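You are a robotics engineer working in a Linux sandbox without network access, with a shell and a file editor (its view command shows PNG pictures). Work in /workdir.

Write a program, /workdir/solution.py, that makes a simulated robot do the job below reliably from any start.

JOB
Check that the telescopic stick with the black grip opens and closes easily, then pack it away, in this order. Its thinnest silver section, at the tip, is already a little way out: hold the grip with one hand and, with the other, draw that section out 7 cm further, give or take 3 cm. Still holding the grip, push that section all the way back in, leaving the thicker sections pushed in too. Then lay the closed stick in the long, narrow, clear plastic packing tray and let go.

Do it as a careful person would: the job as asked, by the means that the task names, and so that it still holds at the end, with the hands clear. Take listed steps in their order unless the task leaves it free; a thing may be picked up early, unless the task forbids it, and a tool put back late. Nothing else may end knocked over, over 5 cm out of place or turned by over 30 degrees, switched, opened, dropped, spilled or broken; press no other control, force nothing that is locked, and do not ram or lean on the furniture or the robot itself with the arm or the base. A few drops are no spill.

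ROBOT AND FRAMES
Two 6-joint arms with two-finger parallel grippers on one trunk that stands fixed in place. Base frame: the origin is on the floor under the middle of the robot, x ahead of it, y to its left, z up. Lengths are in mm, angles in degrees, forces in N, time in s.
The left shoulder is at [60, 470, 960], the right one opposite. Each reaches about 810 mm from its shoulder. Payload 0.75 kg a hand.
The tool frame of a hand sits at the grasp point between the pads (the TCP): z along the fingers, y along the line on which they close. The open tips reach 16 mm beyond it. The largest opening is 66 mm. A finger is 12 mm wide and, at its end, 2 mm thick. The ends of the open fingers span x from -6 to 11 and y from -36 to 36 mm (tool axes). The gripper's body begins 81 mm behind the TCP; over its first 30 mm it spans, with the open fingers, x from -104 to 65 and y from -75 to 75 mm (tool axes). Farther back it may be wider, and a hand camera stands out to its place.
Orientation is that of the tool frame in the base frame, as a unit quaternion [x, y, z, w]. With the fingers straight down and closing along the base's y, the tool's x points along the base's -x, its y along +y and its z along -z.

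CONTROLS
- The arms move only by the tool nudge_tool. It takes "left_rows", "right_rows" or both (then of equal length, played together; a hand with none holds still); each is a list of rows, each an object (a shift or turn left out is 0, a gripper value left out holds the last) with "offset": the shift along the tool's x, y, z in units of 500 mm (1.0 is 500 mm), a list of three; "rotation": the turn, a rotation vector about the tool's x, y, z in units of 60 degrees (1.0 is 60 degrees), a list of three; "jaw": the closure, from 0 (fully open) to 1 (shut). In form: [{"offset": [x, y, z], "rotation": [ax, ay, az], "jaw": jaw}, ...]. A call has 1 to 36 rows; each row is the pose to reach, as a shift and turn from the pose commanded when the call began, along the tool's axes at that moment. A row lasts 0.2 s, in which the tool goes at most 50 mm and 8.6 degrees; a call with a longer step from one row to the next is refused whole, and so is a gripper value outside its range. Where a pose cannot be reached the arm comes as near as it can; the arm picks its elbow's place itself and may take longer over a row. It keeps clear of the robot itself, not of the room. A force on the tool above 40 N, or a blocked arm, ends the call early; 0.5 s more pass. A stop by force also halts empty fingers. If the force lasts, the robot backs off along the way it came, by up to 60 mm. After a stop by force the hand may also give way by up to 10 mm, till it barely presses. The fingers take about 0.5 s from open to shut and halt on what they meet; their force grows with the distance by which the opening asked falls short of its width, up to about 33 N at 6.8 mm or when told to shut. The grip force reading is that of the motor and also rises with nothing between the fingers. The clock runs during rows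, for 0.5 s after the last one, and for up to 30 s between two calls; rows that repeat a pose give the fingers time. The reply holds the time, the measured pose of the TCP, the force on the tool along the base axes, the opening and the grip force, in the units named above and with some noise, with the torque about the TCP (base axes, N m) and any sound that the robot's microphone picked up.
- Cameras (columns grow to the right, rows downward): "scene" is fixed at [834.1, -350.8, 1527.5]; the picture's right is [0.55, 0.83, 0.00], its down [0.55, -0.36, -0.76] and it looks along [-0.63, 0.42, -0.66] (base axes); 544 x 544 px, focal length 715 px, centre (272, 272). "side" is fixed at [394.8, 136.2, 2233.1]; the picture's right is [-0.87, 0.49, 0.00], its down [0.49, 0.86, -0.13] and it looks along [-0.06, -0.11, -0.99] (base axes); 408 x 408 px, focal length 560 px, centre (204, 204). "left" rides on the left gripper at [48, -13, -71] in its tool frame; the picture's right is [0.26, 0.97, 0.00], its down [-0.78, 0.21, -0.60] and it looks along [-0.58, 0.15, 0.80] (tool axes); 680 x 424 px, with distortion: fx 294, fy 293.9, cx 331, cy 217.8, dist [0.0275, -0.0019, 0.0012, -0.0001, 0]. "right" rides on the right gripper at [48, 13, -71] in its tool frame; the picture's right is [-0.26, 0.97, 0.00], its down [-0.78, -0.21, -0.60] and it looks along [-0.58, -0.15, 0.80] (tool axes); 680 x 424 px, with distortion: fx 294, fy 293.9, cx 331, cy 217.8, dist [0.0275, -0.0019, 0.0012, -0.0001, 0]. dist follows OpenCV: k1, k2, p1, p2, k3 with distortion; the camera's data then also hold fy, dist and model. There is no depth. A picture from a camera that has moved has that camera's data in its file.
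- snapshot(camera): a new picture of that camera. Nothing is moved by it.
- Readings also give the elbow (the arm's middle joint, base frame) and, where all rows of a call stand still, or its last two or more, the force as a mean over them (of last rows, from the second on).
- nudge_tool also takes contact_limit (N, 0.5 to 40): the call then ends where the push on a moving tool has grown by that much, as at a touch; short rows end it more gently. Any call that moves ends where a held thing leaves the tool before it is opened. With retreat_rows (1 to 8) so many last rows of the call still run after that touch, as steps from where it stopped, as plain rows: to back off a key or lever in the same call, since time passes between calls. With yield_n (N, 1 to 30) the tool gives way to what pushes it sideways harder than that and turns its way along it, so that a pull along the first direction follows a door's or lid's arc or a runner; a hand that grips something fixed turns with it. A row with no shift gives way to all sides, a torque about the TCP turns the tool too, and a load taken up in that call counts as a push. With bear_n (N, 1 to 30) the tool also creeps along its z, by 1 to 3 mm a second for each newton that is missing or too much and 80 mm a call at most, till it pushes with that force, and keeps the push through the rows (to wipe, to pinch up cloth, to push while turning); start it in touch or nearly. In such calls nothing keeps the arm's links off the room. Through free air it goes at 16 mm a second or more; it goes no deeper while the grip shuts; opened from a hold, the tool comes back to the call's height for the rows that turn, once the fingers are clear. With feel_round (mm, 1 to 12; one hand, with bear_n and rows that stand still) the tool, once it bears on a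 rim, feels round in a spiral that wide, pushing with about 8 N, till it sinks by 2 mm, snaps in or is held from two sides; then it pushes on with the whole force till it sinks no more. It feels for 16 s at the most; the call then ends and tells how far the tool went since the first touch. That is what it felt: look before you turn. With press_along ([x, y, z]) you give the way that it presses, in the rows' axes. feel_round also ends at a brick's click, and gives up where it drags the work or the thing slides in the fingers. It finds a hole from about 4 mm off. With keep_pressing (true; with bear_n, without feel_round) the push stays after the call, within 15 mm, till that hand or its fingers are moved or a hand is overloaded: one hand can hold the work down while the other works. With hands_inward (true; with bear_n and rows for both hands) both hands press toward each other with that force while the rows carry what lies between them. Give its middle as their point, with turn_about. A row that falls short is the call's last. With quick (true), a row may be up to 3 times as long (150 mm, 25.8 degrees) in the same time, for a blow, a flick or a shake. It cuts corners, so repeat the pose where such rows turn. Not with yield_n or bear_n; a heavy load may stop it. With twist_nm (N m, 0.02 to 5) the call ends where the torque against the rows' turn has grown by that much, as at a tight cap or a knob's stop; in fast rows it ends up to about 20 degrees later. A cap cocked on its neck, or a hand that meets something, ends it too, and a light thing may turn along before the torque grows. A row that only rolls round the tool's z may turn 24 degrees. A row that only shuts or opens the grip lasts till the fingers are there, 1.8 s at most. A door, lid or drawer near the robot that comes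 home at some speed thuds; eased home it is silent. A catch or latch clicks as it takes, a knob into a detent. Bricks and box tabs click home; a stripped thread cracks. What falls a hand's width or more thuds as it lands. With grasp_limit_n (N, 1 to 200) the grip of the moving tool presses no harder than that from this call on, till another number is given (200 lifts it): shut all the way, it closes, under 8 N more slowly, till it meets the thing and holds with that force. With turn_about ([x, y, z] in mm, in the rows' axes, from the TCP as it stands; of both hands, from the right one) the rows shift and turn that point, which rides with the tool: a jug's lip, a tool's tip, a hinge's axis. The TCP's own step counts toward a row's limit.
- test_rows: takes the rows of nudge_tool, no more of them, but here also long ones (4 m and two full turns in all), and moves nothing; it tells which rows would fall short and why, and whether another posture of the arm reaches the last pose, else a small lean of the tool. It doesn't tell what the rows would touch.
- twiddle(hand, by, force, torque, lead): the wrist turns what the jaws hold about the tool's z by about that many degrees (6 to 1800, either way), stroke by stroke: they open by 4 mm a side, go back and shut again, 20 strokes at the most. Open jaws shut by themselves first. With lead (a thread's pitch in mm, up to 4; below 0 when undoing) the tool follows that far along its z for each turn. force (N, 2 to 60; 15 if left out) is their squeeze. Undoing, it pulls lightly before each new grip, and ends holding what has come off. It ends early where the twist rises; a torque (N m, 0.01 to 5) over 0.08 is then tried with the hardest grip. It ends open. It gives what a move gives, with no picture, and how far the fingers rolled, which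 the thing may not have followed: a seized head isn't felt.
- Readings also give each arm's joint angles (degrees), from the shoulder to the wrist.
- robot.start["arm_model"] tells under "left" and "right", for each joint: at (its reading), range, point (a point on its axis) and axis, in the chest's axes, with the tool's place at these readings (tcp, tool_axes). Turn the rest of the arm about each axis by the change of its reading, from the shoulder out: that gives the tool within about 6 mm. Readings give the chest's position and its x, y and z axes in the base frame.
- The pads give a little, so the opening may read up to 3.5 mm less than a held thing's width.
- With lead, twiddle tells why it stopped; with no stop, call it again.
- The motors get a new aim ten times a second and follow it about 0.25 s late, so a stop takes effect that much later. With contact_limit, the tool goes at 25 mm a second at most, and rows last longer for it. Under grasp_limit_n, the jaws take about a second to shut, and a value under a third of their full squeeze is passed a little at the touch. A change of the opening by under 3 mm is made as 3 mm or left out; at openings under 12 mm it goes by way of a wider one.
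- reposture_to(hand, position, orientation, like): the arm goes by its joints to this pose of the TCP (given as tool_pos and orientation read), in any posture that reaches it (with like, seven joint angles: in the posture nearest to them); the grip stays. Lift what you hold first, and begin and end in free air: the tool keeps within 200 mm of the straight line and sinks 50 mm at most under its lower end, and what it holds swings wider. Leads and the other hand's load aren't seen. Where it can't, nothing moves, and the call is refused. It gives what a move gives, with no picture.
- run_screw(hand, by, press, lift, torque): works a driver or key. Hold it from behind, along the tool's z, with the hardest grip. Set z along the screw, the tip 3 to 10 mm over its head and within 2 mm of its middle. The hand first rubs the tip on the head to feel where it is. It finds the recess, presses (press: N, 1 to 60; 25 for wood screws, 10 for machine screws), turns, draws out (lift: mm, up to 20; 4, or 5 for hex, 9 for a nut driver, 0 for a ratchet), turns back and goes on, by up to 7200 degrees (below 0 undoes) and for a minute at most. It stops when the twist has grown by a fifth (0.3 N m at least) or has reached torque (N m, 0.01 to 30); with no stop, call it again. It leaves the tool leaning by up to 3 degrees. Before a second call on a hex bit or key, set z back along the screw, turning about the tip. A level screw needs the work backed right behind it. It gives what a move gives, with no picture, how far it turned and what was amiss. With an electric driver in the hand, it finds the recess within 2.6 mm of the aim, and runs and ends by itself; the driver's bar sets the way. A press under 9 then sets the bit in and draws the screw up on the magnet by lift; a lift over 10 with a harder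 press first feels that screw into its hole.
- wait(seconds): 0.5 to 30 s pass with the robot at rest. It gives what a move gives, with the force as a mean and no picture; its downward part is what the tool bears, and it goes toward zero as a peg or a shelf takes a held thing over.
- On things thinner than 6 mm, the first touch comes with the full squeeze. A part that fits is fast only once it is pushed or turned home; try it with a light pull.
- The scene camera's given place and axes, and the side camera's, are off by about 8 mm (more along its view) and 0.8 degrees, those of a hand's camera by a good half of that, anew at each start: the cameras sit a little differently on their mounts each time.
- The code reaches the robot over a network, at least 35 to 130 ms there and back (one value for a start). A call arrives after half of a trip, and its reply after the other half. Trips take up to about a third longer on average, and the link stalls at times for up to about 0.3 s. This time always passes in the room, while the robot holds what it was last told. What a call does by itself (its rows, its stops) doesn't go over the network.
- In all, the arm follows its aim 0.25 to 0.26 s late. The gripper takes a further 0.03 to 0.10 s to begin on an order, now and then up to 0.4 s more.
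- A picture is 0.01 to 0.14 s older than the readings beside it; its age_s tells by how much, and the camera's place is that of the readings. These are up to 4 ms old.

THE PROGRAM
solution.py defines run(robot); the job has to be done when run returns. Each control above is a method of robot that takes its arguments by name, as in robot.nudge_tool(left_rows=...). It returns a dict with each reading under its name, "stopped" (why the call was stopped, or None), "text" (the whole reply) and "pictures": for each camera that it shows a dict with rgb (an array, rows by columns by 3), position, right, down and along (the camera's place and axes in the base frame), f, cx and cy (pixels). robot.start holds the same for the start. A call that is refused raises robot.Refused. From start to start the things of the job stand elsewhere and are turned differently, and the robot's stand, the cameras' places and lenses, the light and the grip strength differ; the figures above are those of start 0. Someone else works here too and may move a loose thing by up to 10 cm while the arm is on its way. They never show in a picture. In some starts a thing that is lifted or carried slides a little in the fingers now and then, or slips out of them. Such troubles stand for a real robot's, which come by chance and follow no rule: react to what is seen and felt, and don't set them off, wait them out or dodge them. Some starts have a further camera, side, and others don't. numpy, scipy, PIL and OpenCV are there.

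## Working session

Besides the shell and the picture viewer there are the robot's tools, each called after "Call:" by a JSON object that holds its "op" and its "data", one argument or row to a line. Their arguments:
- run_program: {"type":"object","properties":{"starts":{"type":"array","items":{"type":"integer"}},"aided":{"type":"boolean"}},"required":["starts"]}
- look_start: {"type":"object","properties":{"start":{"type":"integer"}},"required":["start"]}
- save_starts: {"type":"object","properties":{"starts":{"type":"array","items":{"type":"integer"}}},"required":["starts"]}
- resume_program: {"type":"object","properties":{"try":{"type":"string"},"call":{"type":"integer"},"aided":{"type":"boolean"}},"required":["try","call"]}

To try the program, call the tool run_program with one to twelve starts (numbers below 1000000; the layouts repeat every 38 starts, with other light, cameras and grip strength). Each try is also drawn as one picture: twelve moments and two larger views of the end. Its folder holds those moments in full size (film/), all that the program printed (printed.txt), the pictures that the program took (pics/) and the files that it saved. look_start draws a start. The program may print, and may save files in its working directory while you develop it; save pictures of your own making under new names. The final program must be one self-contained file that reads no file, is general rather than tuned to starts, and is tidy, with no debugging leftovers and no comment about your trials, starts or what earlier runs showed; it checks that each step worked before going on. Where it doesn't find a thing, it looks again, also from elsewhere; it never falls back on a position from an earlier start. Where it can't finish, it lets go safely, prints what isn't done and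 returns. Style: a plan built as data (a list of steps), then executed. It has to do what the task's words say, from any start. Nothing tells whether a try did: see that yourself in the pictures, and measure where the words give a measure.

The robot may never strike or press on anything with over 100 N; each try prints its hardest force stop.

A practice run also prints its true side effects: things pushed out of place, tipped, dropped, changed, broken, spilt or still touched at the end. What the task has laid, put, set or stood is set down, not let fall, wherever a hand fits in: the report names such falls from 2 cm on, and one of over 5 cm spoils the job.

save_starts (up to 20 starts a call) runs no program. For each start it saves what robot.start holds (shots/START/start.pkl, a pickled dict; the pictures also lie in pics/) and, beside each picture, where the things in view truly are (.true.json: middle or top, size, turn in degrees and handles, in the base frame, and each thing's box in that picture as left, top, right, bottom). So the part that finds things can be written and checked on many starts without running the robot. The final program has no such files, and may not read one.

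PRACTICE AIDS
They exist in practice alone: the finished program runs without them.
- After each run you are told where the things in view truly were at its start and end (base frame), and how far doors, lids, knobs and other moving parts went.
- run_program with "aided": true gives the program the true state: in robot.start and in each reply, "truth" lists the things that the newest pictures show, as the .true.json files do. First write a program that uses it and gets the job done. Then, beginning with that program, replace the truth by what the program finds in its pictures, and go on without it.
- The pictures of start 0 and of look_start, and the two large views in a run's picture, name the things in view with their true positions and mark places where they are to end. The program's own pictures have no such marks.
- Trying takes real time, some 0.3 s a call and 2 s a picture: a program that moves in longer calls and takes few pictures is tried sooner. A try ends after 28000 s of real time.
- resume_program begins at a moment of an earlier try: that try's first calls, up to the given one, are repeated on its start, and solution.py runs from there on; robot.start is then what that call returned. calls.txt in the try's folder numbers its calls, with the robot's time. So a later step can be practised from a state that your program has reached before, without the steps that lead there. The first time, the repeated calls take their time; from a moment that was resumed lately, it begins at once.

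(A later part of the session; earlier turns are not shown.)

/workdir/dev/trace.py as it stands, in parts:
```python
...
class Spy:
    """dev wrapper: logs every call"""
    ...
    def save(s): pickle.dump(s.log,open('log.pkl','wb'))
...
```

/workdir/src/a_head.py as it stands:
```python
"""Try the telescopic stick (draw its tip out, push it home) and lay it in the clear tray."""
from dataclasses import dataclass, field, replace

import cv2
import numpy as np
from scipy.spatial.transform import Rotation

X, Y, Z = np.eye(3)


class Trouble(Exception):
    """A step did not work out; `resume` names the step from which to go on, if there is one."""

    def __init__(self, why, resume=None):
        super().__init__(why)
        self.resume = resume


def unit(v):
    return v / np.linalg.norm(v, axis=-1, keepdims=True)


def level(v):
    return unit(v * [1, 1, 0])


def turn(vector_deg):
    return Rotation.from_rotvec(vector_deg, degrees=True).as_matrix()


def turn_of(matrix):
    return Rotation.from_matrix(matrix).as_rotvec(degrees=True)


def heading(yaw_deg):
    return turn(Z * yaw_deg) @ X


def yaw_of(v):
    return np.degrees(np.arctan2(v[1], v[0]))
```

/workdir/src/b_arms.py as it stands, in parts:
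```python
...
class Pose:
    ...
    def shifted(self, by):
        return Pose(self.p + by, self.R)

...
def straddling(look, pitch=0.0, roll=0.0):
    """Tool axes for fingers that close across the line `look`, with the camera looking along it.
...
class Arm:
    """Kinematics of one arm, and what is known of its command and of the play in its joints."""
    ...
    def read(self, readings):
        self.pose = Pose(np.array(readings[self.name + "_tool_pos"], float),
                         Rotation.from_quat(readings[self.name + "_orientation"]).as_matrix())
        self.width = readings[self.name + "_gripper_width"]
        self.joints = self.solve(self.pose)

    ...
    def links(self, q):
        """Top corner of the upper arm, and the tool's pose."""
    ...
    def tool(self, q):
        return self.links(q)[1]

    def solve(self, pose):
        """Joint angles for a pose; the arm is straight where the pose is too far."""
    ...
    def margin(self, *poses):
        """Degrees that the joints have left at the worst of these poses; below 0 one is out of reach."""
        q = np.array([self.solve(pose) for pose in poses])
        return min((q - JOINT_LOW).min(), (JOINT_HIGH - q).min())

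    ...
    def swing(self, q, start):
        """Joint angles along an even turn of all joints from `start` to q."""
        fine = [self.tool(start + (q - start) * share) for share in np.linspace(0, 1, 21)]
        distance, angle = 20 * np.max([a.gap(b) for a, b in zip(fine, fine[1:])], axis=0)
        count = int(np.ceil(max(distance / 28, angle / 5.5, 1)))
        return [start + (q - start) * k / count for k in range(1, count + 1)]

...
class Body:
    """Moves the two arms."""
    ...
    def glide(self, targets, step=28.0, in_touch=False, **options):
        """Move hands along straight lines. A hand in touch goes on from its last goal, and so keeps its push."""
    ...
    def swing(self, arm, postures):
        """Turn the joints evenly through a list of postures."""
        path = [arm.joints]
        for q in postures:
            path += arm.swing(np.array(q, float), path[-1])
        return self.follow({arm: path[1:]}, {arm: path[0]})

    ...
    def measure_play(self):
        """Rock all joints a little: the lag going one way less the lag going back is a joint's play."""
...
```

```bash
cd /workdir && cat dev/kin.py && cat dev/trace.py && cat dev/mont.py && ls shots/0 shots/0/pics && cat shots/0/pics/000_scene.true.json | head -150
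```

```text
import numpy as np
from scipy.spatial.transform import Rotation as Rot
def rot(ax,deg): return Rot.from_euler(ax,deg,degrees=True).as_matrix()
TOOL=np.array([[0,0,1.],[0,1,0],[-1,0,0]])
UP,OFF,FORE,HAND=300.,59.55,300.,200.
L1=np.hypot(UP,OFF); BEND=np.degrees(np.arctan2(OFF,UP))
SH={'left':np.array([60,470,960.]),'right':np.array([60,-470,960.])}; SG={'left':-1,'right':1}
def frames(h,q):
    s=SG[h]; A=rot('z',s*q[0]); B=A@rot('y',q[1]); corner=SH[h]+B@[0,0,UP]; el=corner+B@[OFF,0,0]
    C=A@rot('y',q[1]+q[2]-90); wr=el+C[:,0]*FORE; D=C@rot('x',s*q[3]); E=D@rot('y',q[4]); F=E@rot('x',s*q[5])
    return dict(B=B,corner=corner,el=el,C=C,D=D,wr=wr,E=E,R=F@TOOL,p=wr+F[:,0]*HAND)
def fk(h,q): f=frames(h,q); return f['p'],f['R']
def ik(h,p,R):
    s=SG[h]; w=p-R[:,2]*HAND-SH[h]; d=np.linalg.norm(w)
    if d>L1+FORE-.01: return None
    el=np.degrees(np.arctan2(w[2],np.hypot(*w[:2])))
    a=np.degrees(np.arccos((L1**2+d*d-FORE**2)/(2*L1*d))); b=np.degrees(np.arccos((FORE**2+d*d-L1**2)/(2*FORE*d)))
    q1=s*np.degrees(np.arctan2(w[1],w[0])); q2=90-BEND-el-a; q3=90-q2-(el-b)
    M=(rot('z',s*q1)@rot('y',q2+q3-90)).T@R@TOOL.T
    e=Rot.from_matrix(M).as_euler('XYX',degrees=True)
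    return np.array([q1,q2,q3,s*e[0],e[1],s*e[2]])
def box(o,R,lo,hi,step=10):
    ax=[np.linspace(a,b,max(2,int((b-a)/step)+1)) for a,b in zip(lo,hi)]
    P=np.stack(np.meshgrid(*ax,indexing='ij'),-1); m=np.ones(P.shape[:3],bool); m[1:-1,1:-1,1:-1]=False
    return o+P[m]@R.T
def cloud(h,q):
    f=frames(h,q)
    return dict(upper=np.vstack([box(SH[h],f['B'],(-17,-17,0),(17,17,300)),box(f['corner'],f['B'],(-18,-25,-25),(20,25,18)),box(f['corner'],f['B'],(20,-44,-20),(75,44,18))]),
      fore=np.vstack([box(f['el'],f['C'],(-15,-49,-17),(45,49,17)),box(f['el'],f['C'],(45,-30,-17),(65,30,17)),box(f['el'],f['C'],(60,-16,-16),(150,16,16)),box(f['el'],f['C'],(140,-20,-48),(200,20,20)),box(f['el'],f['D'],(200,-27,-20),(316,27,20))]),
      wrist=box(f['wr'],f['E'],(-15,-28,-20),(75,28,42)),
      hand=np.vstack([box(f['p'],f['R'],(-22,-75,-130),(22,75,-75)),box(f['p'],f['R'],(-104,-22,-135),(-20,22,-75)),box(f['p'],f['R'],(31,-30,-88),(65,30,-54)),box(f['p'],f['R'],(-10,-40,-75),(12,40,16))]))
MIC=[((-212,241,1305),(-202,249,1293),38,'foam'),((-180,266,1266),(-140,297,1217),26,'body'),((-140,297,1217),(-127,307,1201),20,'body'),((-121,312,1194),(-106,324,1175),6,'plug'),
 ((-106,324,1175),(-87,341,1155),3,'lead'),((-87,341,1155),(-90,380,1150),3,'lead'),((-90,380,1150),(-108,440,1205),6,'lead'),((-108,440,1205),(-99,491,1327),6,'lead'),
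 ((-167,296,1285),(-151,411,1368),16,'bracket'),((-151,411,1368),(163,905,1310),24,'boom')]
def clear(q,S,h='left'):
    best=(1e9,None,None); o=np.array([S[0],S[1],0.])
    for part,P in cloud(h,q).items():
        for a,b,r,n in MIC:
            a=np.array(a)+o;b=np.array(b)+o; t=np.clip((P-a)@(b-a)/((b-a)@(b-a)),0,1)
            d=np.linalg.norm(P-a-t[:,None]*(b-a),axis=1).min()-r
            if d<best[0]: best=(round(d),part,n)
    return best
def hold_rot(u,pitch,roll):
    """u: horizontal unit vector along which tool -x looks; roll about u"""
    yaw=np.degrees(np.arctan2(u[1],u[0]))
    return rot('z',yaw)@rot('x',roll)@rot('y',-pitch)@np.diag([-1.,1,-1])
import pickle
np.set_printoptions(precision=1,suppress=True,linewidth=200)
class Spy:
    """dev wrapper: logs every call"""
    def __init__(s,robot): s._r=robot; s.start=robot.start; s.Refused=robot.Refused; s.log=[('start',{},robot.start)]; s.last=robot.start
    def __getattr__(s,n):
        f=getattr(s._r,n)
        def call(**k):
            r=f(**k); s.log.append((n,k,r)); s.last=r
            if r['stopped'] or 'out of reach' in r['text']: print('  !!',len(s.log)-1,r['stopped'],[l for l in r['text'].split('\n') if 'reach' in l])
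            return r
        return call
    def save(s): pickle.dump(s.log,open('log.pkl','wb'))
def truth(rep,name):
    t=rep['truth']
    for x in (t if isinstance(t,list) else t['things']):
        if x['name']==name: return x
import sys
from PIL import Image, ImageDraw
out,cols,scale=sys.argv[1],int(sys.argv[2]),float(sys.argv[3]); fs=sys.argv[4:]
ims=[Image.open(f).convert('RGB') for f in fs]
ims=[i.resize((int(i.width*scale),int(i.height*scale)),Image.LANCZOS) for i in ims]
w=max(i.width for i in ims);h=max(i.height for i in ims)
M=Image.new('RGB',(w*cols,h*((len(ims)+cols-1)//cols)))
for k,(i,f) in enumerate(zip(ims,fs)):
    ImageDraw.Draw(i).text((2,2),'/'.join(f.split('/')[-3:]).replace('/pics',''),fill=(255,255,0)); M.paste(i,((k%cols)*w,(k//cols)*h))
M.save(out)
shots/0:
pics
start.pkl

shots/0/pics:
000_left.json
000_left.png
000_left.true.json
000_right.json
000_right.png
000_right.true.json
000_scene.json
000_scene.png
000_scene.true.json
000_side.json
000_side.png
000_side.true.json
{"time_s": 0.0, "things": [{"name": "telescopic stick", "centre": [406.0, 138.0, 940.0], "size": [20.0, 20.0, 272.0], "yaw": -79.0, "tilt": 90, "foot_top_z": [930.0, 950.0], "handles": [[418.0, 198.0, 940.0]], "box": [324, 266, 527, 339]}, {"name": "stick tip section", "centre": [392.0, 63.0, 940.0], "handles": [[369.0, -55.0, 940.0]], "moves": "slides", "axis": [-0.19, -0.98, 0.0], "now": 35.0, "shut_open": [0.0, 218.0], "box": [268, 332, 316, 354]}, {"name": "clear packing tray", "centre": [490.0, 5.0, 937.0], "size": [330.0, 36.0, 15.0], "yaw": -84.0, "tilt": 0, "foot_top_z": [930.0, 944.0], "box": [255, 314, 500, 491]}, {"name": "stick fourth section", "centre": [402.0, 118.0, 940.0], "handles": [[378.0, -8.0, 940.0]], "moves": "slides", "axis": [-0.19, -0.98, 0.0], "now":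 0.0, "shut_open": [0.0, 218.0], "box": [312, 331, 319, 340]}, {"name": "stick third section", "centre": [403.0, 122.0, 940.0], "handles": [[379.0, -4.0, 940.0]], "moves": "slides", "axis": [-0.19, -0.98, 0.0], "now": 0.0, "shut_open": [0.0, 218.0], "box": [315, 329, 323, 340]}, {"name": "stick second section", "centre": [404.0, 126.0, 940.0], "handles": [[379.0, 0.0, 940.0]], "moves": "slides", "axis": [-0.19, -0.98, 0.0], "now": 0.0, "shut_open": [0.0, 218.0], "box": [319, 328, 326, 340]}, {"name": "stick first section", "centre": [404.0, 130.0, 940.0], "handles": [[380.0, 4.0, 940.0]], "moves": "slides", "axis": [-0.19, -0.98, 0.0], "now": 0.0, "shut_open": [0.0, 218.0], "box": [321, 326, 330, 339]}, {"name": "foam windscreen", "centre": [198.0, 382.0, 1300.0], "size": [74.0, 70.0, 82.0], "yaw": 72.0, "tilt": 46, "foot_top_z": [1236.0, 1363.0]}, {"name": "microphone", "centre": [236.0, 412.0, 1254.0], "handles": [[260.0, 430.0, 1225.0]], "moves": "turns", "axis": [0.24, 0.72, 0.65], "pivot": [229.0, 406.0, 1262.0], "now": 0.0, "shut_open": [0.0, 25.0]}, {"name": "wrist cord", "centre": [496.0, 280.0, 932.0], "corners": [[430.0, 278.0, 940.0], [565.0, 262.0, 932.0], [563.0, 270.0, 932.0], [435.0, 290.0, 933.0]], "top_z": 940.0, "box": [524, 269, 544, 287]}, {"name": "zip case lid", "centre": [462.0, 355.0, 945.0], "handles": [[466.0, 317.0, 964.0]], "moves": "turns", "axis": [1.0, 0.09, 0.0], "pivot": [458.0, 400.0, 949.0], "now": 167.3, "shut_open": [0.0, 178.0], "box": [527, 221, 544, 254]}, {"name": "lid pocket cord", "centre": [466.0, 357.0, 950.0], "corners": [[463.0, 393.0, 946.0], [470.0, 321.0, 955.0], [470.0, 321.0, 955.0], [463.0, 393.0, 946.0]], "top_z": 955.0}, {"name": "white charging lead", "centre": [445.0, 375.0, 940.0], "corners": [[411.0, 368.0, 940.0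], [409.0, 357.0, 943.0], [490.0, 370.0, 944.0], [483.0, 384.0, 941.0]], "top_z": 944.0}, {"name": "lid pocket cord", "centre": [482.0, 358.0, 950.0], "corners": [[479.0, 394.0, 946.0], [485.0, 322.0, 955.0], [485.0, 322.0, 955.0], [479.0, 394.0, 946.0]], "top_z": 955.0}, {"name": "camera light button", "centre": [630.0, 89.0, 956.0], "handles": [[630.0, 89.0, 957.0]], "moves": "slides", "axis": [0.0, 0.0, -1.0], "now": -0.0, "shut_open": [0.0, 2.0]}, {"name": "camera power button", "centre": [632.0, 72.0, 956.0], "handles": [[632.0, 72.0, 957.0]], "moves": "slides", "axis": [0.0, 0.0, -1.0], "now": -0.0, "shut_open": [0.0, 2.0], "box": [534, 446, 544, 455]}]}
```

View /workdir/start0/pics/000_scene.png

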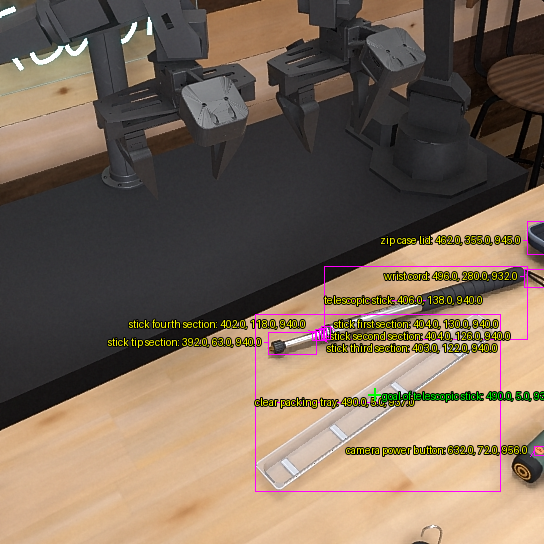

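```bash
cd /workdir && python3 - <<'E'
import pickle,numpy as np
np.set_printoptions(precision=0,suppress=True)
for l in pickle.load(open('dev/layouts.pkl','rb')): print(l)
E
python3 dev/mont.py /tmp/m.png 3 1.0 shots/{0,24,21}/pics/000_scene.png shots/{0,24,21}/pics/000_side.png
```

```text
(0, [406.0, 138.0, 940.0], [490.0, 5.0, 937.0], -84.0, array([ 61.,  22.,  46.,   0., 113.,  60.]))
(1, [406.0, 188.0, 940.0], [551.0, -32.0, 937.0], 96.0, array([ 60.,   5.,  70.,   0., 106.,  59.]))
(2, [456.0, 88.0, 940.0], [612.0, -89.0, 937.0], -92.0, array([ 61.,  22.,  46.,   0., 113.,  60.]))
(4, [456.0, 188.0, 940.0], [626.0, 66.0, 937.0], 91.0, array([ 50.,   6.,  69.,   0., 106.,  50.]))
(5, [456.0, 188.0, 940.0], [605.0, 62.0, 937.0], -92.0, array([ 49.,   4.,  72.,   0., 105.,  49.]))
(6, [456.0, 238.0, 940.0], [571.0, 9.0, 937.0], 90.0, array([ 49.,  -2.,  78.,   0., 104.,  49.]))
(7, [456.0, 238.0, 940.0], [588.0, 54.0, 937.0], -77.0, array([ 50.,   7.,  68.,   0., 106.,  50.]))
(8, [456.0, 189.0, 940.0], [542.0, 72.0, 937.0], 89.0, array([ 50.,   6.,  69.,   0., 106.,  50.]))
(10, [456.0, 188.0, 940.0], [610.0, 137.0, 937.0], 92.0, array([-50., -15.,  94.,   0., 102., -50.]))
(11, [456.0, 89.0, 940.0], [572.0, -47.0, 937.0], 75.0, array([ 60.,  19.,  51.,  -0., 111.,  60.]))
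(12, [406.0, 138.0, 940.0], [566.0, -14.0, 937.0], 87.0, array([ 45.,  38.,  17.,   0., 126.,  45.]))
(13, [456.0, 189.0, 940.0], [591.0, 129.0, 937.0], -82.0, array([ 60.,  10.,  63.,   0., 107.,  60.]))
(14, [456.0, 188.0, 940.0], [602.0, 126.0, 937.0], -96.0, array([ 49.,   2.,  74.,   0., 105.,  49.]))
(16, [456.0, 188.0, 940.0], [579.0, 66.0, 937.0], 100.0, array([ 60.,  10.,  63.,  -0., 107.,  60.]))
(17, [506.0, 238.0, 940.0], [609.0, 78.0, 937.0], -94.0, array([ 49.,  -3.,  80.,   0., 104.,  49.]))
(19, [456.0, 138.0, 940.0], [598.0, 50.0, 937.0], 92.0, array([-43., -16.,  94.,  -0., 103., -43.]))
(20, [456.0, 138.0, 940.0], [602.0, 43.0, 937.0], 87.0, array([ 60.,  10.,  63.,   0., 107.,  60.]))
(21, [456.0, 188.0, 940.0], [556.0, 51.0, 937.0], -82.0, array([-48., -16.,  94.,   0., 103., -48.]))
(22, [506.0, 238.0, 940.0], [653.0, 127.0, 937.0], -85.0, array([ 49.,   0.,  76.,   0., 104.,  49.]))
(23, [456.0, 139.0, 940.0], [565.0, -11.0, 937.0], 93.0, array([ 60.,  15.,  56.,  -0., 109.,  60.]))
(24, [456.0, 88.0, 940.0], [534.0, 26.0, 937.0], 93.0, array([ 60.,  20.,  48.,  -0., 112.,  61.]))
(25, [456.0, 138.0, 940.0], [588.0, 27.0, 937.0], -105.0, array([ 60.,  12.,  54.,  -0., 114.,  60.]))
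(26, [506.0, 188.0, 940.0], [641.0, 14.0, 937.0], 86.0, array([-47., -16.,  89.,  -0., 106., -47.]))
(28, [356.0, 188.0, 940.0], [482.0, 135.0, 937.0], -96.0, array([-46., -22., 117.,   0.,  86., -46.]))
(29, [506.0, 188.0, 940.0], [672.0, 69.0, 937.0], 90.0, array([ 50.,   7.,  67.,   0., 106.,  50.]))
(30, [456.0, 88.0, 940.0], [584.0, 20.0, 937.0], -88.0, array([ 60.,  21.,  48.,  -0., 112.,  60.]))
(31, [456.0, 138.0, 940.0], [593.0, -70.0, 937.0], 103.0, array([ 60.,  12.,  60.,  -0., 108.,  60.]))
(32, [456.0, 138.0, 940.0], [579.0, 5.0, 937.0], -78.0, array([ 60.,  13.,  59.,   0., 108.,  60.]))
(33, [506.0, 238.0, 940.0], [638.0, 58.0, 937.0], -86.0, array([ 49.,   0.,  76.,   0., 104.,  49.]))
(34, [456.0, 138.0, 940.0], [558.0, 78.0, 937.0], 85.0, array([ 60.,  16.,  56.,   0., 110.,  60.]))
(35, [406.0, 238.0, 940.0], [510.0, 156.0, 937.0], -77.0, array([ 49.,   1.,  76.,   0., 104.,  49.]))
(36, [456.0, 89.0, 940.0], [602.0, 15.0, 937.0], 96.0, array([ 62.,  31.,  30.,  -0., 120.,  61.]))
(37, [456.0, 189.0, 940.0], [575.0, 42.0, 937.0], 94.0, array([ 49.,   3.,  73.,   0., 105.,  49.]))
(39, [406.0, 189.0, 940.0], [551.0, -32.0, 937.0], 96.0, array([ 60.,  17.,  54.,   0., 110.,  60.]))
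```

View /tmp/m.png

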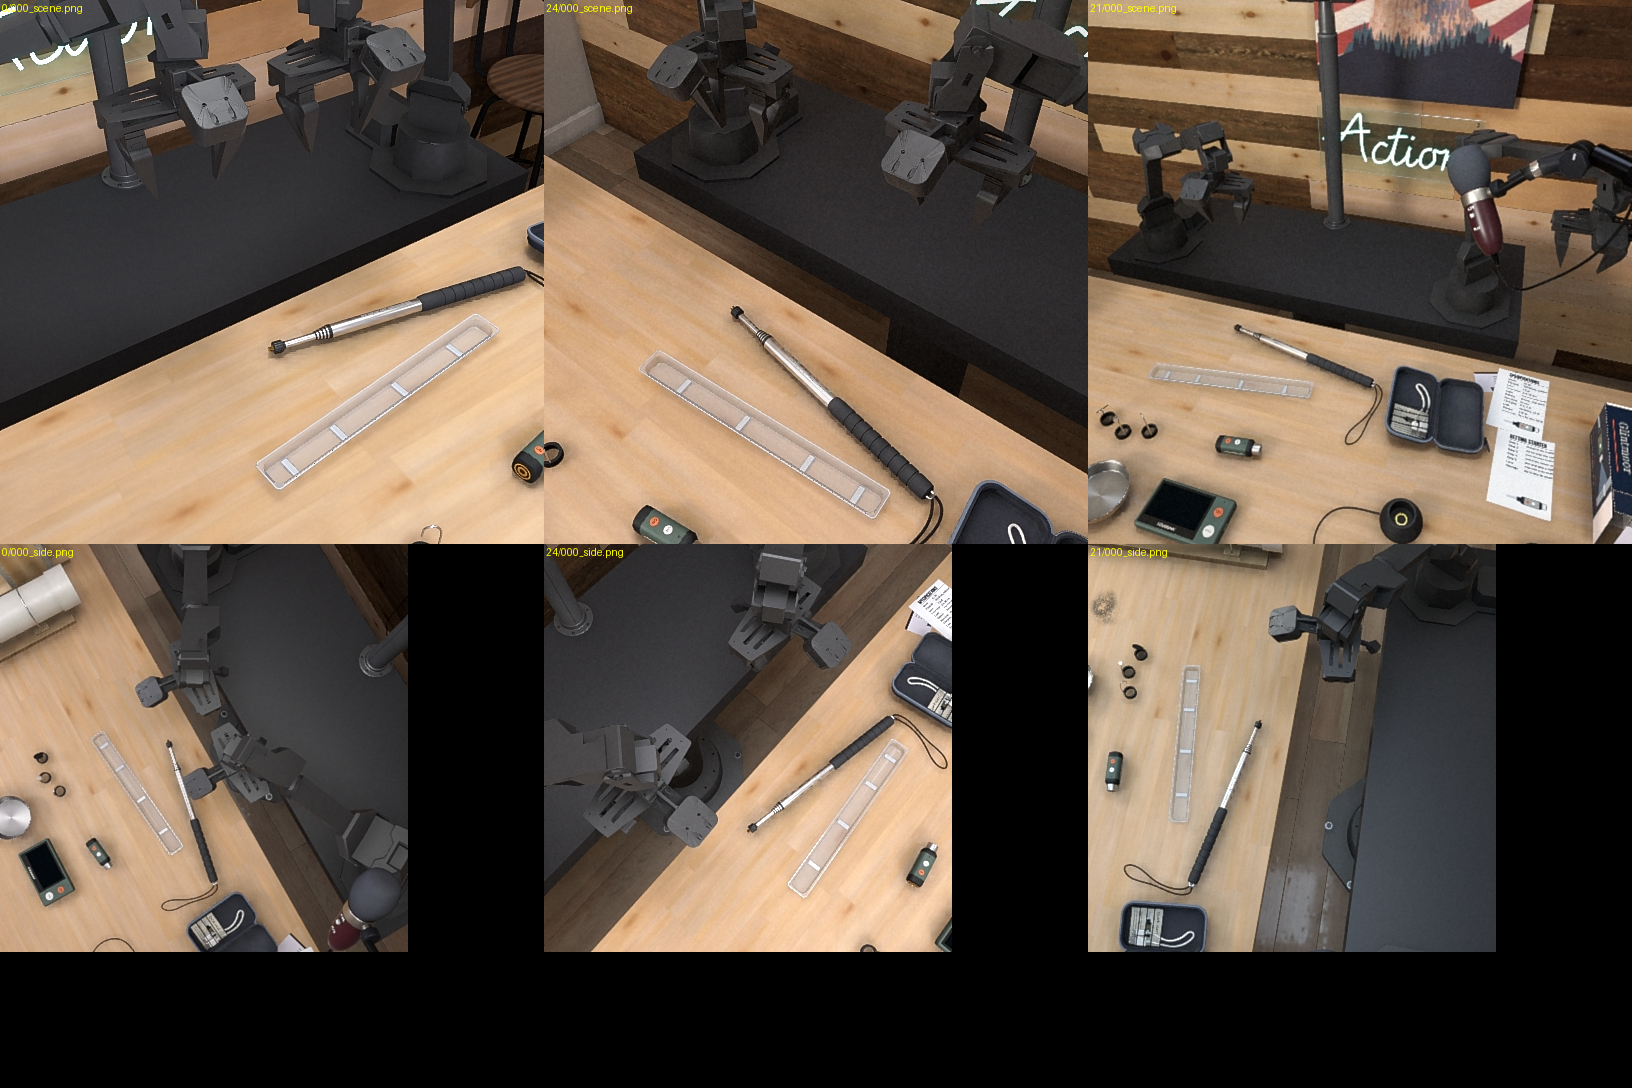

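```bash
cd /workdir && cat > dev/build.sh <<'E'
#!/bin/bash
# usage: dev/build.sh [extra files]   (no extras = final program)
cd /workdir
cat src/*.py "$@" > solution.py && python3 -m py_compile solution.py && wc -l solution.py
E
chmod +x dev/build.sh
cat > /tmp/t.py <<'E'
import sys,pickle
exec(open('/workdir/src/a_head.py').read()+open('/workdir/src/b_arms.py').read())
np.set_printoptions(precision=1,suppress=True,linewidth=200)
for n in (0,21,28,24,17):
    st=pickle.load(open(f'/workdir/shots/{n}/start.pkl','rb'))
    L,R=Arm('left',st),Arm('right',st)
    print(n,L.shoulder,L.joints,st['left_joint angles'],R.shoulder,R.joints,R.pose.p)
for p in ((420,-250,1030),(400,-280,1060),(420,-300,1060)):
  for pitch in (0,20,30):
    P=Pose(np.array(p,float),straddling(Y,pitch)); print(p,pitch,R.solve(P),R.margin(P))
for q in ((55,38,42,0,92,-35),(62,38,42,0,92,-28)):
    P=L.tool(np.array(q,float)); print(P.p,P.R[:,0],P.R[:,2], L.links(np.array(q,float))[0])
E
python3 /tmp/t.py
```

```text
0 [ 60.  470.  959.9] [ 60.8  21.9  45.6   0.  113.2  60.5] [60.8, 21.8, 0.0, 45.8, 0.2, 113.0, 60.4] [  60.  -470.   959.9] [ 60.   16.   54.6   0.1 109.9  59.9] [ 270.6 -105.2 1131.1]
21 [ 60.  470.  959.9] [-48.4 -16.3  93.4   0.1 102.8 -48. ] [-48.3, -16.3, 0.0, 93.5, 0.1, 102.8, -48.0] [  60.  -470.   959.9] [ 60.8  24.8  41.1   0.1 114.8  60.7] [ 279.9  -76.2 1129.9]
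28 [ 60. 470. 960.] [-45.7 -22.3 116.7   0.1  86.  -45.6] [-45.7, -22.2, 0.0, 116.7, 0.0, 86.0, -45.7] [  60. -470.  960.] [ 60.5  20.7  47.5   0.  112.4  60.3] [ 276.   -88.8 1130.8]
24 [ 60.  470.  959.7] [ 60.4  20.2  48.3  -0.1 112.2  60.6] [60.3, 20.2, 0.0, 48.4, -0.1, 112.1, 60.6] [  60.  -470.   959.7] [ 49.6   4.4  70.7  -0.  105.4  49.7] [ 300.2 -188.  1131.2]
17 [ 60.  470.  960.1] [ 48.9  -3.   79.7   0.  103.8  48.9] [48.9, -3.0, 0.0, 79.8, 0.1, 103.8, 48.8] [  60.  -470.   960.1] [ 61.6  35.4  22.5   0.  121.9  61.5] [ 287.   -50.2 1129.7]
(420, -250, 1030) 0 [ 31.4  12.3  79.7   0.   88.  -58.6] 28.01162661876255
(420, -250, 1030) 20 [ 22.8   6.4  90.1  18.9  76.3 -70.5] 39.73406720848115
(420, -250, 1030) 30 [ 18.4   4.7  95.1  29.9  72.4 -78.8] 43.645326946025634
(400, -280, 1060) 0 [ 29.2   5.8  82.8  -0.   91.4 -60.8] 24.575276660869747
(400, -280, 1060) 20 [ 19.7   0.3  91.9  19.   81.3 -72.2] 34.74632938120972
(400, -280, 1060) 30 [ 14.8  -1.2  96.6  29.6  78.  -79.8] 38.03717112112939
(420, -300, 1060) 0 [ 25.3   7.5  80.5  -0.   92.  -64.7] 24.03768333678852
(420, -300, 1060) 20 [ 15.8   2.8  88.9  19.4  83.1 -75.7] 32.930574988265846
(420, -300, 1060) 30 [ 11.    1.6  93.2  29.9  80.3 -82.8] 35.652374288088495
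[ 378.3   15.5 1013.9] [ 0.   1.  -0.1] [ 0.1 -0.1 -1. ] [ 165.9  318.7 1196.5]
[ 320.5  -19.9 1013.9] [ 0.   1.  -0.1] [ 0.1 -0.1 -1. ] [ 146.7  306.9 1196.5]
```

```bash
cd /workdir && cat > dev/e3.py <<'E'
RIGHT_READY=(20,0,92,19,81,-72); LEFT_READY=(57,38,42,0,92,-33)
F=(-54,166,-80,92,0)
AROUND=[(-70,-30,120,0,95,-20),(-75,-45,145,-60,85,0),(-75,*F),(104,*F),(104,-5,125,-80,92,0),(98,12,98,-80,92,0),(80,28,66,-75,88,0),(58,36,45,-35,85,-10)]
def run(robot):
    robot=Spy(robot)
    try:
        b=Body(robot); L,R=b.left,b.right
        print(b.swing(R,[RIGHT_READY]),R.joints)
        if L.joints[0]<0:
            for k in range(0,len(AROUND),2):
                print(b.swing(L,AROUND[k:k+2]),L.joints,AROUND[k+1]); robot.snapshot(camera='scene')
        print(b.swing(L,[LEFT_READY]),L.joints)
        b.measure_play(); print('play',L.play,R.play)
        for c in ('scene','side','left','right'): robot.snapshot(camera=c)
        for d in ((20,0,0),(0,0,-10),(0,0,3),(0,5,0),(-3,0,0),(0,0,20),(0,0,-20)):
            for a in (L,R):
                P=a.pose.shifted(np.array(d,float)); b.glide({a:P}); print(a.name,d,a.pose.p-P.p,np.round(a.pose.gap(P)[1],2))
        print('t',robot.log[-1][2]['time_s'])
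    finally: robot.save()
E
dev/build.sh dev/trace.py dev/e3.py
```

```text
278 solution.py
```

Call:
{"op": "run_program", "data": {
  "starts": [21,28],
  "aided": true
}}

```text
start 21: the program ran to its end; ended at 41 s after 31 calls; force stops 0; side effects: none; picture: runs/006_start21/film.png
truly, at the start (base frame, mm): telescopic stick middle [456.0, 188.0, 940.0], turned -79.0 degrees; stick tip section middle [442.0, 113.0, 940.0], slid to 35.0 (shut 0.0, open 218.0); clear packing tray middle [556.0, 51.0, 937.0], turned -82.0 degrees; microphone lead middle [355.0, 615.0, 1211.0]; microphone middle [286.0, 462.0, 1254.0], turned to 0.0 degrees (shut 0.0, open 25.0); microphone bracket middle [301.0, 541.0, 1335.0], turned to 0.0 degrees (shut 0.0, open -25.0); boom lock knob middle [326.0, 591.0, 1367.0], turned to 0.0 degrees (shut 0.0, open 120.0); warranty card middle [397.0, 555.0, 930.0], turned 107.0 degrees; specification leaflet middle [436.0, 599.0, 931.0], its own corners [[501.0, 542.0, 930.0], [502.0, 557.0, 931.0], [363.0, 570.0, 931.0], [362.0, 555.0, 931.0]], 57% lying open; foam windscreen middle [248.0, 432.0, 1300.0], turned 72.0 degrees; camera box middle [549.0, 740.0, 976.0], turned -1.0 degrees; upper boom arm middle [459.0, 841.0, 1347.0], turned to 0.0 degrees (shut 0.0, open -30.0); zip case middle [504.0, 492.0, 940.0], turned 95.0 degrees; case zip middle [554.0, 546.0, 948.0], slid to 0.0 (shut 104.0, open 0.0); user guide leaflet middle [577.0, 611.0, 931.0], its own corners [[644.0, 557.0, 930.0], [645.0, 572.0, 930.0], [505.0, 579.0, 930.0], [504.0, 564.0, 930.0]], 57% lying open; white charging lead middle [495.0, 425.0, 940.0]
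truly, at the end (base frame, mm): telescopic stick middle [456.0, 188.0, 940.0], turned -79.0 degrees; stick tip section middle [442.0, 113.0, 940.0], slid to 35.0 (shut 0.0, open 218.0); clear packing tray middle [556.0, 51.0, 937.0], turned -82.0 degrees; stick fourth section middle [452.0, 168.0, 940.0], slid to 0.0 (shut 0.0, open 218.0); stick third section middle [453.0, 172.0, 940.0], slid to 0.0 (shut 0.0, open 218.0); stick second section middle [454.0, 176.0, 940.0], slid to 0.0 (shut 0.0, open 218.0); stick first section middle [454.0, 180.0, 940.0], slid to 0.0 (shut 0.0, open 218.0); hook tip middle [695.0, -35.0, 960.0], turned 59.0 degrees; inspection camera middle [680.0, 139.0, 943.0], turned 98.0 degrees; mirror tip middle [695.0, -125.0, 952.0], turned 68.0 degrees; magnet tip middle [710.0, -80.0, 956.0], turned 63.0 degrees; wrist cord middle [546.0, 330.0, 932.0]; practice drain pipe middle [748.0, -440.0, 990.0], turned 90.0 degrees; practice wall middle [510.0, -660.0, 1080.0], turned 90.0 degrees; zip case lid middle [512.0, 405.0, 945.0], turned to 167.3 degrees (shut 0.0, open 178.0); lid pocket cord middle [516.0, 407.0, 950.0]
truly, parts that move: stick tip section slides from 0 (shut) to 218 (open) mm: 35 at the start, 35 to 35 on the way, 35 at the end; microphone turns from 0 (shut) to 25 (open) degrees: 0 at the start, 0 to 0 on the way, 0 at the end; microphone bracket turns from 0 (shut) to -25 (open) degrees: 0 at the start, 0 to 0 on the way, 0 at the end; boom lock knob turns from 0 (shut) to 120 (open) degrees: 0 at the start, 0 to 0 on the way, 0 at the end; upper boom arm turns from 0 (shut) to -30 (open) degrees: 0 at the start, 0 to 0 on the way, 0 at the end; case zip slides from 104 (shut) to 0 (open) mm: 0 at the start,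 0 to 0 on the way, 0 at the end; zip case lid turns from 0 (shut) to 178 (open) degrees: 167.3 at the start, 167.3 to 167.3 on the way, 167.3 at the end; viewer power button slides from 0 (shut) to 2 (open) mm: -0 at the start, -0 to -0 on the way, -0 at the end
None [ 19.5   0.8  91.7  19.7  81.3 -72.2]
None [-75.4 -44.9 144.9 -58.9  84.5  -0.3] (-75, -45, 145, -60, 85, 0)
None [104.4 -53.9 166.5 -80.9  92.8   0.3] (104, -54, 166, -80, 92, 0)
None [ 98.   12.9  98.8 -80.3  91.8   0.2] (98, 12, 98, -80, 92, 0)
None [ 58.2  36.   44.4 -35.6  85.3 -10.1] (58, 36, 45, -35, 85, -10)
None [ 57.   37.7  42.3  -0.2  91.5 -32.8]
play [0.3 1.6 0.3 0.3 0.2 0.5] [0.1 1.3 0.6 0.5 0.2 0.1]
left (20, 0, 0) [-2.8 -0.2 -2.2] 0.11
right (20, 0, 0) [-1.7  0.3 -1. ] 0.16
left (0, 0, -10) [ 1.7 -0.5 -5.5] 0.59
right (0, 0, -10) [0.7 0.3 2.8] 0.28
left (0, 0, 3) [0.  0.5 1. ] 0.0
right (0, 0, 3) [ 0.  -0.1 -1.4] 0.3
left (0, 5, 0) [-0.3 -0.5 -0.4] 0.15
right (0, 5, 0) [-0.6 -2.2 -0.7] 0.25
left (-3, 0, 0) [ 1.5  0.4 -0.5] 0.16
right (-3, 0, 0) [ 1.7  0.2 -2.6] 0.11
left (0, 0, 20) [-1.4  1.5  6.1] 0.71
right (0, 0, 20) [ 0.4  0.  -1.5] 0.2
left (0, 0, -20) [ 1.3 -2.2 -4.6] 0.93
right (0, 0, -20) [0.6 0.8 4.2] 0.36
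t 41.1

start 28: the program ran to its end; ended at 42 s after 31 calls; force stops 0; side effects: none; picture: runs/006_start28/film.png
truly, at the start (base frame, mm): telescopic stick middle [356.0, 188.0, 940.0], turned -79.0 degrees; stick tip section middle [342.0, 113.0, 940.0], slid to 35.0 (shut 0.0, open 218.0); clear packing tray middle [482.0, 135.0, 937.0], turned -96.0 degrees; warranty card middle [297.0, 555.0, 930.0], turned 107.0 degrees; specification leaflet middle [336.0, 599.0, 931.0], its own corners [[401.0, 542.0, 930.0], [402.0, 557.0, 931.0], [263.0, 570.0, 931.0], [262.0, 555.0, 931.0]], 57% lying open; microphone lead middle [264.0, 617.0, 1211.0]; camera box middle [449.0, 740.0, 976.0], turned -1.0 degrees; zip case middle [404.0, 492.0, 940.0], turned 95.0 degrees; case zip middle [454.0, 546.0, 948.0], slid to 0.0 (shut 104.0, open 0.0); user guide leaflet middle [477.0, 611.0, 931.0], its own corners [[544.0, 557.0, 930.0], [545.0, 572.0, 930.0], [405.0, 579.0, 930.0], [404.0, 564.0, 930.0]], 57% lying open; microphone middle [186.0, 461.0, 1254.0], turned to 0.0 degrees (shut 0.0, open 25.0); white charging lead middle [395.0, 425.0, 940.0]; zip case lid middle [412.0, 405.0, 945.0], turned to 167.3 degrees (shut 0.0, open 178.0); lid pocket cord middle [416.0, 407.0, 950.0]; microphone bracket middle [201.0, 541.0, 1335.0], turned to 0.0 degrees (shut 0.0, open -25.0); big white plug middle [449.0, 435.0, 941.0], turned 95.0 degrees
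truly, at the end (base frame, mm): telescopic stick middle [356.0, 188.0, 940.0], turned -79.0 degrees; stick tip section middle [342.0, 113.0, 940.0], slid to 35.0 (shut 0.0, open 218.0); clear packing tray middle [482.0, 135.0, 937.0], turned -96.0 degrees; stick fourth section middle [352.0, 168.0, 940.0], slid to 0.0 (shut 0.0, open 218.0); stick third section middle [353.0, 172.0, 940.0], slid to 0.0 (shut 0.0, open 218.0); stick second section middle [354.0, 176.0, 940.0], slid to 0.0 (shut 0.0, open 218.0); stick first section middle [354.0, 180.0, 940.0], slid to 0.0 (shut 0.0, open 218.0); hook tip middle [595.0, -35.0, 960.0], turned 59.0 degrees; camera light button middle [580.0, 139.0, 956.0], slid to -0.0 (shut 0.0, open 2.0); inspection camera middle [580.0, 139.0, 943.0], turned 98.0 degrees; magnet tip middle [610.0, -80.0, 956.0], turned 63.0 degrees; mirror tip middle [595.0, -125.0, 952.0], turned 68.0 degrees; practice drain pipe middle [648.0, -440.0, 990.0], turned 90.0 degrees; wrist cord middle [446.0, 330.0, 932.0]; camera viewer middle [705.0, 115.0, 939.0], turned 85.0 degrees; steel parts dish middle [720.0, -35.0, 944.0], turned 90.0 degrees
truly, parts that move: stick tip section slides from 0 (shut) to 218 (open) mm: 35 at the start, 35 to 35 on the way, 35 at the end; case zip slides from 104 (shut) to 0 (open) mm: 0 at the start, 0 to 0 on the way, 0 at the end; microphone turns from 0 (shut) to 25 (open) degrees: 0 at the start, 0 to 0 on the way, -0 at the end; zip case lid turns from 0 (shut) to 178 (open) degrees: 167.3 at the start, 167.3 to 167.3 on the way, 167.3 at the end; microphone bracket turns from 0 (shut) to -25 (open) degrees: 0 at the start, 0 to 0 on the way, 0 at the end; boom lock knob turns from 0 (shut) to 120 (open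) degrees: 0 at the start, 0 to 0 on the way, 0 at the end; stick fourth section slides from 0 (shut) to 218 (open) mm: 0 at the start, 0 to 0 on the way, 0 at the end; stick third section slides from 0 (shut) to 218 (open) mm: 0 at the start, 0 to 0 on the way, 0 at the end
None [ 19.6   0.6  92.1  19.5  81.2 -72.2]
None [-75.5 -45.2 144.7 -58.8  84.8  -0.7] (-75, -45, 145, -60, 85, 0)
None [104.9 -54.3 166.6 -80.9  93.   -0. ] (104, -54, 166, -80, 92, 0)
None [ 97.6  13.1  99.  -80.1  91.    0.8] (98, 12, 98, -80, 92, 0)
None [ 57.9  36.2  44.6 -35.7  84.9 -10.2] (58, 36, 45, -35, 85, -10)
None [ 57.1  37.9  42.   -0.3  92.2 -33. ]
play [0.3 1.7 1.  0.1 0.5 0.5] [0.2 1.5 0.5 0.4 0.2 0.2]
left (20, 0, 0) [-0.9  0.5  1.3] 0.44
right (20, 0, 0) [-0.7  0.9 -1.7] 0.29
left (0, 0, -10) [ 0.1 -1.2 -2.6] 0.47
right (0, 0, -10) [ 0.6 -0.2  2.9] 0.31
left (0, 0, 3) [0.5 0.5 0.1] 0.27
right (0, 0, 3) [-0.8 -1.  -2.5] 0.44
left (0, 5, 0) [ 0.2 -1.5 -2.7] 0.36
right (0, 5, 0) [-0.3 -1.4 -0.3] 0.3
left (-3, 0, 0) [ 0.4 -0.3 -0.4] 0.14
right (-3, 0, 0) [ 1.8  0.9 -1. ] 0.34
left (0, 0, 20) [-1.1  0.8  8.3] 0.63
right (0, 0, 20) [-1.3  0.1 -2.5] 0.59
left (0, 0, -20) [ 0.1 -1.  -7.3] 0.82
right (0, 0, -20) [0.3 0.7 4.4] 0.59
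t 41.9
```

```bash
cd /workdir
cat > dev/cmds.py <<'E'
import sys,pickle
exec(open('/workdir/src/a_head.py').read()+open('/workdir/src/b_arms.py').read())
np.set_printoptions(precision=2,suppress=True,linewidth=200,sign=' ',floatmode='fixed')
log=pickle.load(open(sys.argv[1]+'/log.pkl','rb'))
st=log[0][2]; A={h:Arm(h,st) for h in ('left','right')}; cmd={h:A[h].pose for h in A}; out={h:[] for h in A}
for i,(n,k,r) in enumerate(log[1:],1):
    if n!='nudge_tool': continue
    for h,a in A.items():
        a.read(r)
        if h+'_rows' in k:
            row=k[h+'_rows'][-1]; c=cmd[h]; q0=a.solve(c)
            cmd[h]=Pose(c.p+c.R@np.array(row['offset'])*500,c.R@turn(np.array(row['rotation'])*60))
            if r['stopped']: cmd[h]=a.pose
            q=a.solve(cmd[h]); out[h].append((i,q-q0,q-a.joints,r[h+'_ft_force']))
for h in out:
    print(h)
    for i,d,l,f in out[h]: print(i,'dcmd',d,'lag',l,f)
E
python3 dev/cmds.py runs/006_start21; python3 dev/cmds.py runs/006_start28
```

```text
left
2 dcmd [-26.75 -29.19  51.84 -60.11 -17.89  48.10] lag [ 0.27 -0.56  0.34 -1.10  0.38  0.36] [6.2, 7.4, 4.0]
4 dcmd [125.34  -9.09  21.11 -21.07   7.66   0.26] lag [-0.10 -0.44 -0.14  0.05 -0.40  0.15] [5.6, -0.6, -2.3]
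5 dcmd [54.24 -0.00  0.00  0.00  0.00  0.00] lag [ 0.02 -0.71 -0.13 -0.16 -0.23  0.09] [2.4, -10.0, 2.0]
7 dcmd [ -6.64  66.86 -68.87   1.13  -1.01  -0.28] lag [-0.16 -0.57 -1.31  0.32 -0.20 -0.08] [1.9, 12.6, -0.8]
9 dcmd [-39.98  23.14 -53.78  45.28  -6.77 -10.36] lag [-0.39 -0.56 -0.68  0.97 -0.53 -0.13] [-13.0, 20.7, -7.4]
11 dcmd [ -1.23   2.01  -2.36  35.65   6.88 -22.85] lag [-0.41 -0.24 -0.98  1.15  0.18 -0.29] [-9.7, 12.7, -4.2]
12 dcmd [-1.00 -3.20  2.60 -1.70 -1.70 -1.50] lag [-0.48 -2.62 -0.30  0.76 -0.11 -0.60] [15.2, -23.1, 5.9]
13 dcmd [ 1.13  1.82 -2.33  1.50  1.61  1.39] lag [-0.12 -0.79 -0.65  1.11  0.10 -0.06] [-12.5, 20.5, -9.5]
18 dcmd [-2.05  4.80 -8.10  0.34  3.61 -2.10] lag [-0.63  0.21 -2.33  1.18  0.99 -0.64] [-16.1, 22.3, -8.5]
20 dcmd [ 0.00 -2.51  3.99  0.00 -2.92  0.00] lag [-0.38 -2.84 -0.35  0.88 -0.16 -0.35] [17.3, -27.6, 7.2]
22 dcmd [ 0.00  1.80 -1.32  0.00  0.96  0.00] lag [-0.40 -0.90 -1.09  1.04  0.29 -0.35] [-13.1, 16.3, -8.6]
24 dcmd [-0.31 -3.19  3.25  0.05 -1.50 -0.31] lag [-0.42 -2.36 -1.04  0.95  0.40 -0.46] [17.4, -25.9, 8.1]
26 dcmd [ 0.57 -0.64  1.14 -0.34 -0.51  0.71] lag [ 0.05 -2.43 -0.95  0.62  0.38  0.32] [19.9, -25.1, 8.1]
28 dcmd [ 0.00  3.32 -7.40  0.00  5.51  0.02] lag [-0.04  0.47 -2.64  0.63  1.31  0.31] [-14.2, 23.4, -9.6]
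30 dcmd [-0.00 -3.28  7.30 -0.00 -5.46 -0.02] lag [-0.09 -2.97  0.25  0.60 -0.50  0.17] [17.8, -24.7, 7.7]
right
1 dcmd [ -40.87  -25.26   51.06   18.97  -33.92 -132.81] lag [ 0.36 -1.27  0.45 -0.59 -0.42  0.14] [15.8, 6.2, 5.3]
12 dcmd [-1.00 -2.20  2.20 -1.70 -1.50 -1.50] lag [ 0.58 -0.97 -0.01 -1.04 -0.14  0.79] [16.3, 6.2, 5.6]
13 dcmd [ 1.20  2.91 -2.57  1.53  1.79  2.19] lag [ 0.56  0.58 -0.67 -0.46  0.09  0.28] [-13.3, -5.8, -8.3]
19 dcmd [-1.17  3.76 -4.50  0.22  1.10 -0.85] lag [ 0.24  0.91 -1.09 -0.26  0.17  0.16] [-14.9, -3.1, -8.1]
21 dcmd [ 0.00  0.08  2.38  0.10 -1.98 -0.64] lag [ 0.42  0.72  0.14 -0.52 -0.31  0.39] [2.4, 2.4, 6.9]
23 dcmd [ 0.00 -0.03 -1.11 -0.03  0.73  0.29] lag [ 0.49  0.47 -0.57 -0.60 -0.17  0.55] [-15.4, -4.2, -8.3]
25 dcmd [ 0.82  0.31 -0.39 -0.57 -0.36  0.71] lag [ 0.83  0.61 -0.77 -0.96 -0.44  0.86] [-13.9, -4.8, -6.8]
27 dcmd [ 0.15 -1.86  1.25 -0.01 -0.18  0.09] lag [ 0.78 -1.23  0.10 -0.96 -0.21  0.88] [17.0, 5.2, 5.4]
29 dcmd [-0.00 -0.08 -4.29 -0.17  3.78  1.27] lag [ 0.68 -1.16 -0.83 -0.75  0.42  0.72] [-1.4, -1.3, -8.7]
31 dcmd [-0.00  1.39  4.29  0.66 -3.78 -1.37] lag [ 0.67  0.18  0.70 -0.39 -0.41  0.43] [3.9, 2.4, 5.8]
left
2 dcmd [-29.54 -23.28  28.54 -60.10  -1.14  45.54] lag [ 0.25 -0.38  0.53 -1.20  0.09  0.72] [5.8, 7.0, 4.7]
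4 dcmd [125.43  -8.84  21.31 -21.18   7.44   0.75] lag [-0.95  0.00 -0.25 -0.30 -1.46 -0.68] [-2.9, 2.3, 1.6]
5 dcmd [ 54.24   0.00   0.00   0.00   0.00   0.00] lag [-0.48 -0.03 -0.12 -0.34 -0.75  0.77] [1.8, -8.1, -0.7]
7 dcmd [ -7.13  67.34 -69.05   1.07  -1.24   0.05] lag [-0.29 -0.14 -1.55  0.00  0.01 -0.07] [0.8, 14.7, -2.4]
9 dcmd [-39.60  22.90 -54.03  45.14  -6.04 -11.04] lag [-0.15 -0.38 -1.18  0.75  0.13 -0.05] [-15.2, 24.0, -10.4]
11 dcmd [ -0.86   1.76  -2.63  35.74   7.32 -22.78] lag [-0.28 -0.28 -1.17  1.03  0.13 -0.07] [-17.0, 23.9, -10.4]
12 dcmd [-1.00 -3.20  2.60 -1.70 -1.70 -1.50] lag [-0.22 -2.37 -0.67  0.78 -0.05 -0.15] [17.9, -27.1, 8.5]
13 dcmd [ 1.26  2.11 -2.51  1.65  1.72  1.62] lag [ 0.09 -0.34 -1.91  0.75  0.70  0.38] [-13.5, 21.4, -9.9]
18 dcmd [-2.03  4.77 -8.27  0.22  3.69 -2.09] lag [-0.26  0.80 -3.44  0.92  1.60 -0.28] [-17.7, 24.8, -12.0]
20 dcmd [ 0.00 -2.62  4.62 -0.00 -3.18 -0.00] lag [-0.24 -1.94 -1.05  0.71  0.34 -0.19] [15.3, -25.5, 9.7]
22 dcmd [ 0.00  1.96 -2.06  0.00  1.28  0.01] lag [-0.20 -0.03 -2.87  0.80  1.29 -0.14] [-12.7, 19.1, -10.0]
24 dcmd [-0.31 -3.31  3.91  0.05 -1.78 -0.31] lag [-0.29 -2.43 -1.06  0.88  0.47 -0.22] [19.5, -28.8, 9.1]
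26 dcmd [ 0.53 -0.64  1.15 -0.04 -0.51  0.71] lag [ 0.00 -2.47 -0.94  0.88  0.37  0.34] [20.3, -27.9, 10.1]
28 dcmd [-0.00  3.51 -8.20  0.00  5.86  0.00] lag [-0.01 -0.15 -1.48  0.75  0.39  0.37] [-16.9, 25.7, -12.2]
30 dcmd [ 0.00 -3.73  8.62 -0.00 -6.06 -0.02] lag [-0.06 -2.97  0.23  0.73 -0.49  0.25] [20.0, -28.3, 9.3]
right
1 dcmd [ -40.56  -21.23   44.70   19.08  -31.54 -132.45] lag [ 0.26 -1.05  0.13 -0.43 -0.34  0.06] [17.0, 6.2, 5.4]
12 dcmd [-1.00 -2.20  2.20 -1.70 -1.50 -1.50] lag [ 0.33 -1.08 -0.14 -0.84 -0.07  0.24] [16.6, 5.6, 6.5]
13 dcmd [ 1.15  2.65 -2.47  1.55  1.78  1.74] lag [ 0.56  0.70 -0.73 -0.32  0.19  0.51] [-13.3, -4.1, -7.4]
19 dcmd [-1.22  3.87 -4.44  0.20  1.09 -0.93] lag [ 0.18  0.91 -0.99 -0.23  0.38  0.02] [-15.3, -4.5, -8.8]
21 dcmd [-0.00  0.08  2.32  0.10 -2.01 -0.64] lag [ 0.41  0.66  0.25 -0.55 -0.31  0.28] [0.1, 0.4, 4.8]
23 dcmd [ 0.00 -0.03 -1.05 -0.03  0.76  0.43] lag [ 0.67  0.42 -0.68 -0.85 -0.02  0.70] [-13.8, -3.5, -8.6]
25 dcmd [ 0.92  0.30 -0.38 -0.51 -0.39  0.71] lag [ 0.99  0.42 -0.60 -1.10 -0.55  1.06] [-14.7, -6.0, -5.3]
27 dcmd [ 0.15 -2.06  1.19 -0.01 -0.18  0.09] lag [ 0.72 -1.62  0.49 -0.74 -0.65  0.89] [18.0, 6.0, 5.5]
29 dcmd [ 0.00 -0.06 -4.25 -0.16  3.81  1.27] lag [ 0.71 -1.24 -1.00 -0.90  0.29  0.54] [-0.1, -0.8, -9.5]
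31 dcmd [-0.00  1.61  4.22  0.61 -3.81 -1.51] lag [ 0.68  0.43  0.31 -0.51 -0.56  0.58] [3.7, 0.6, 7.3]
```

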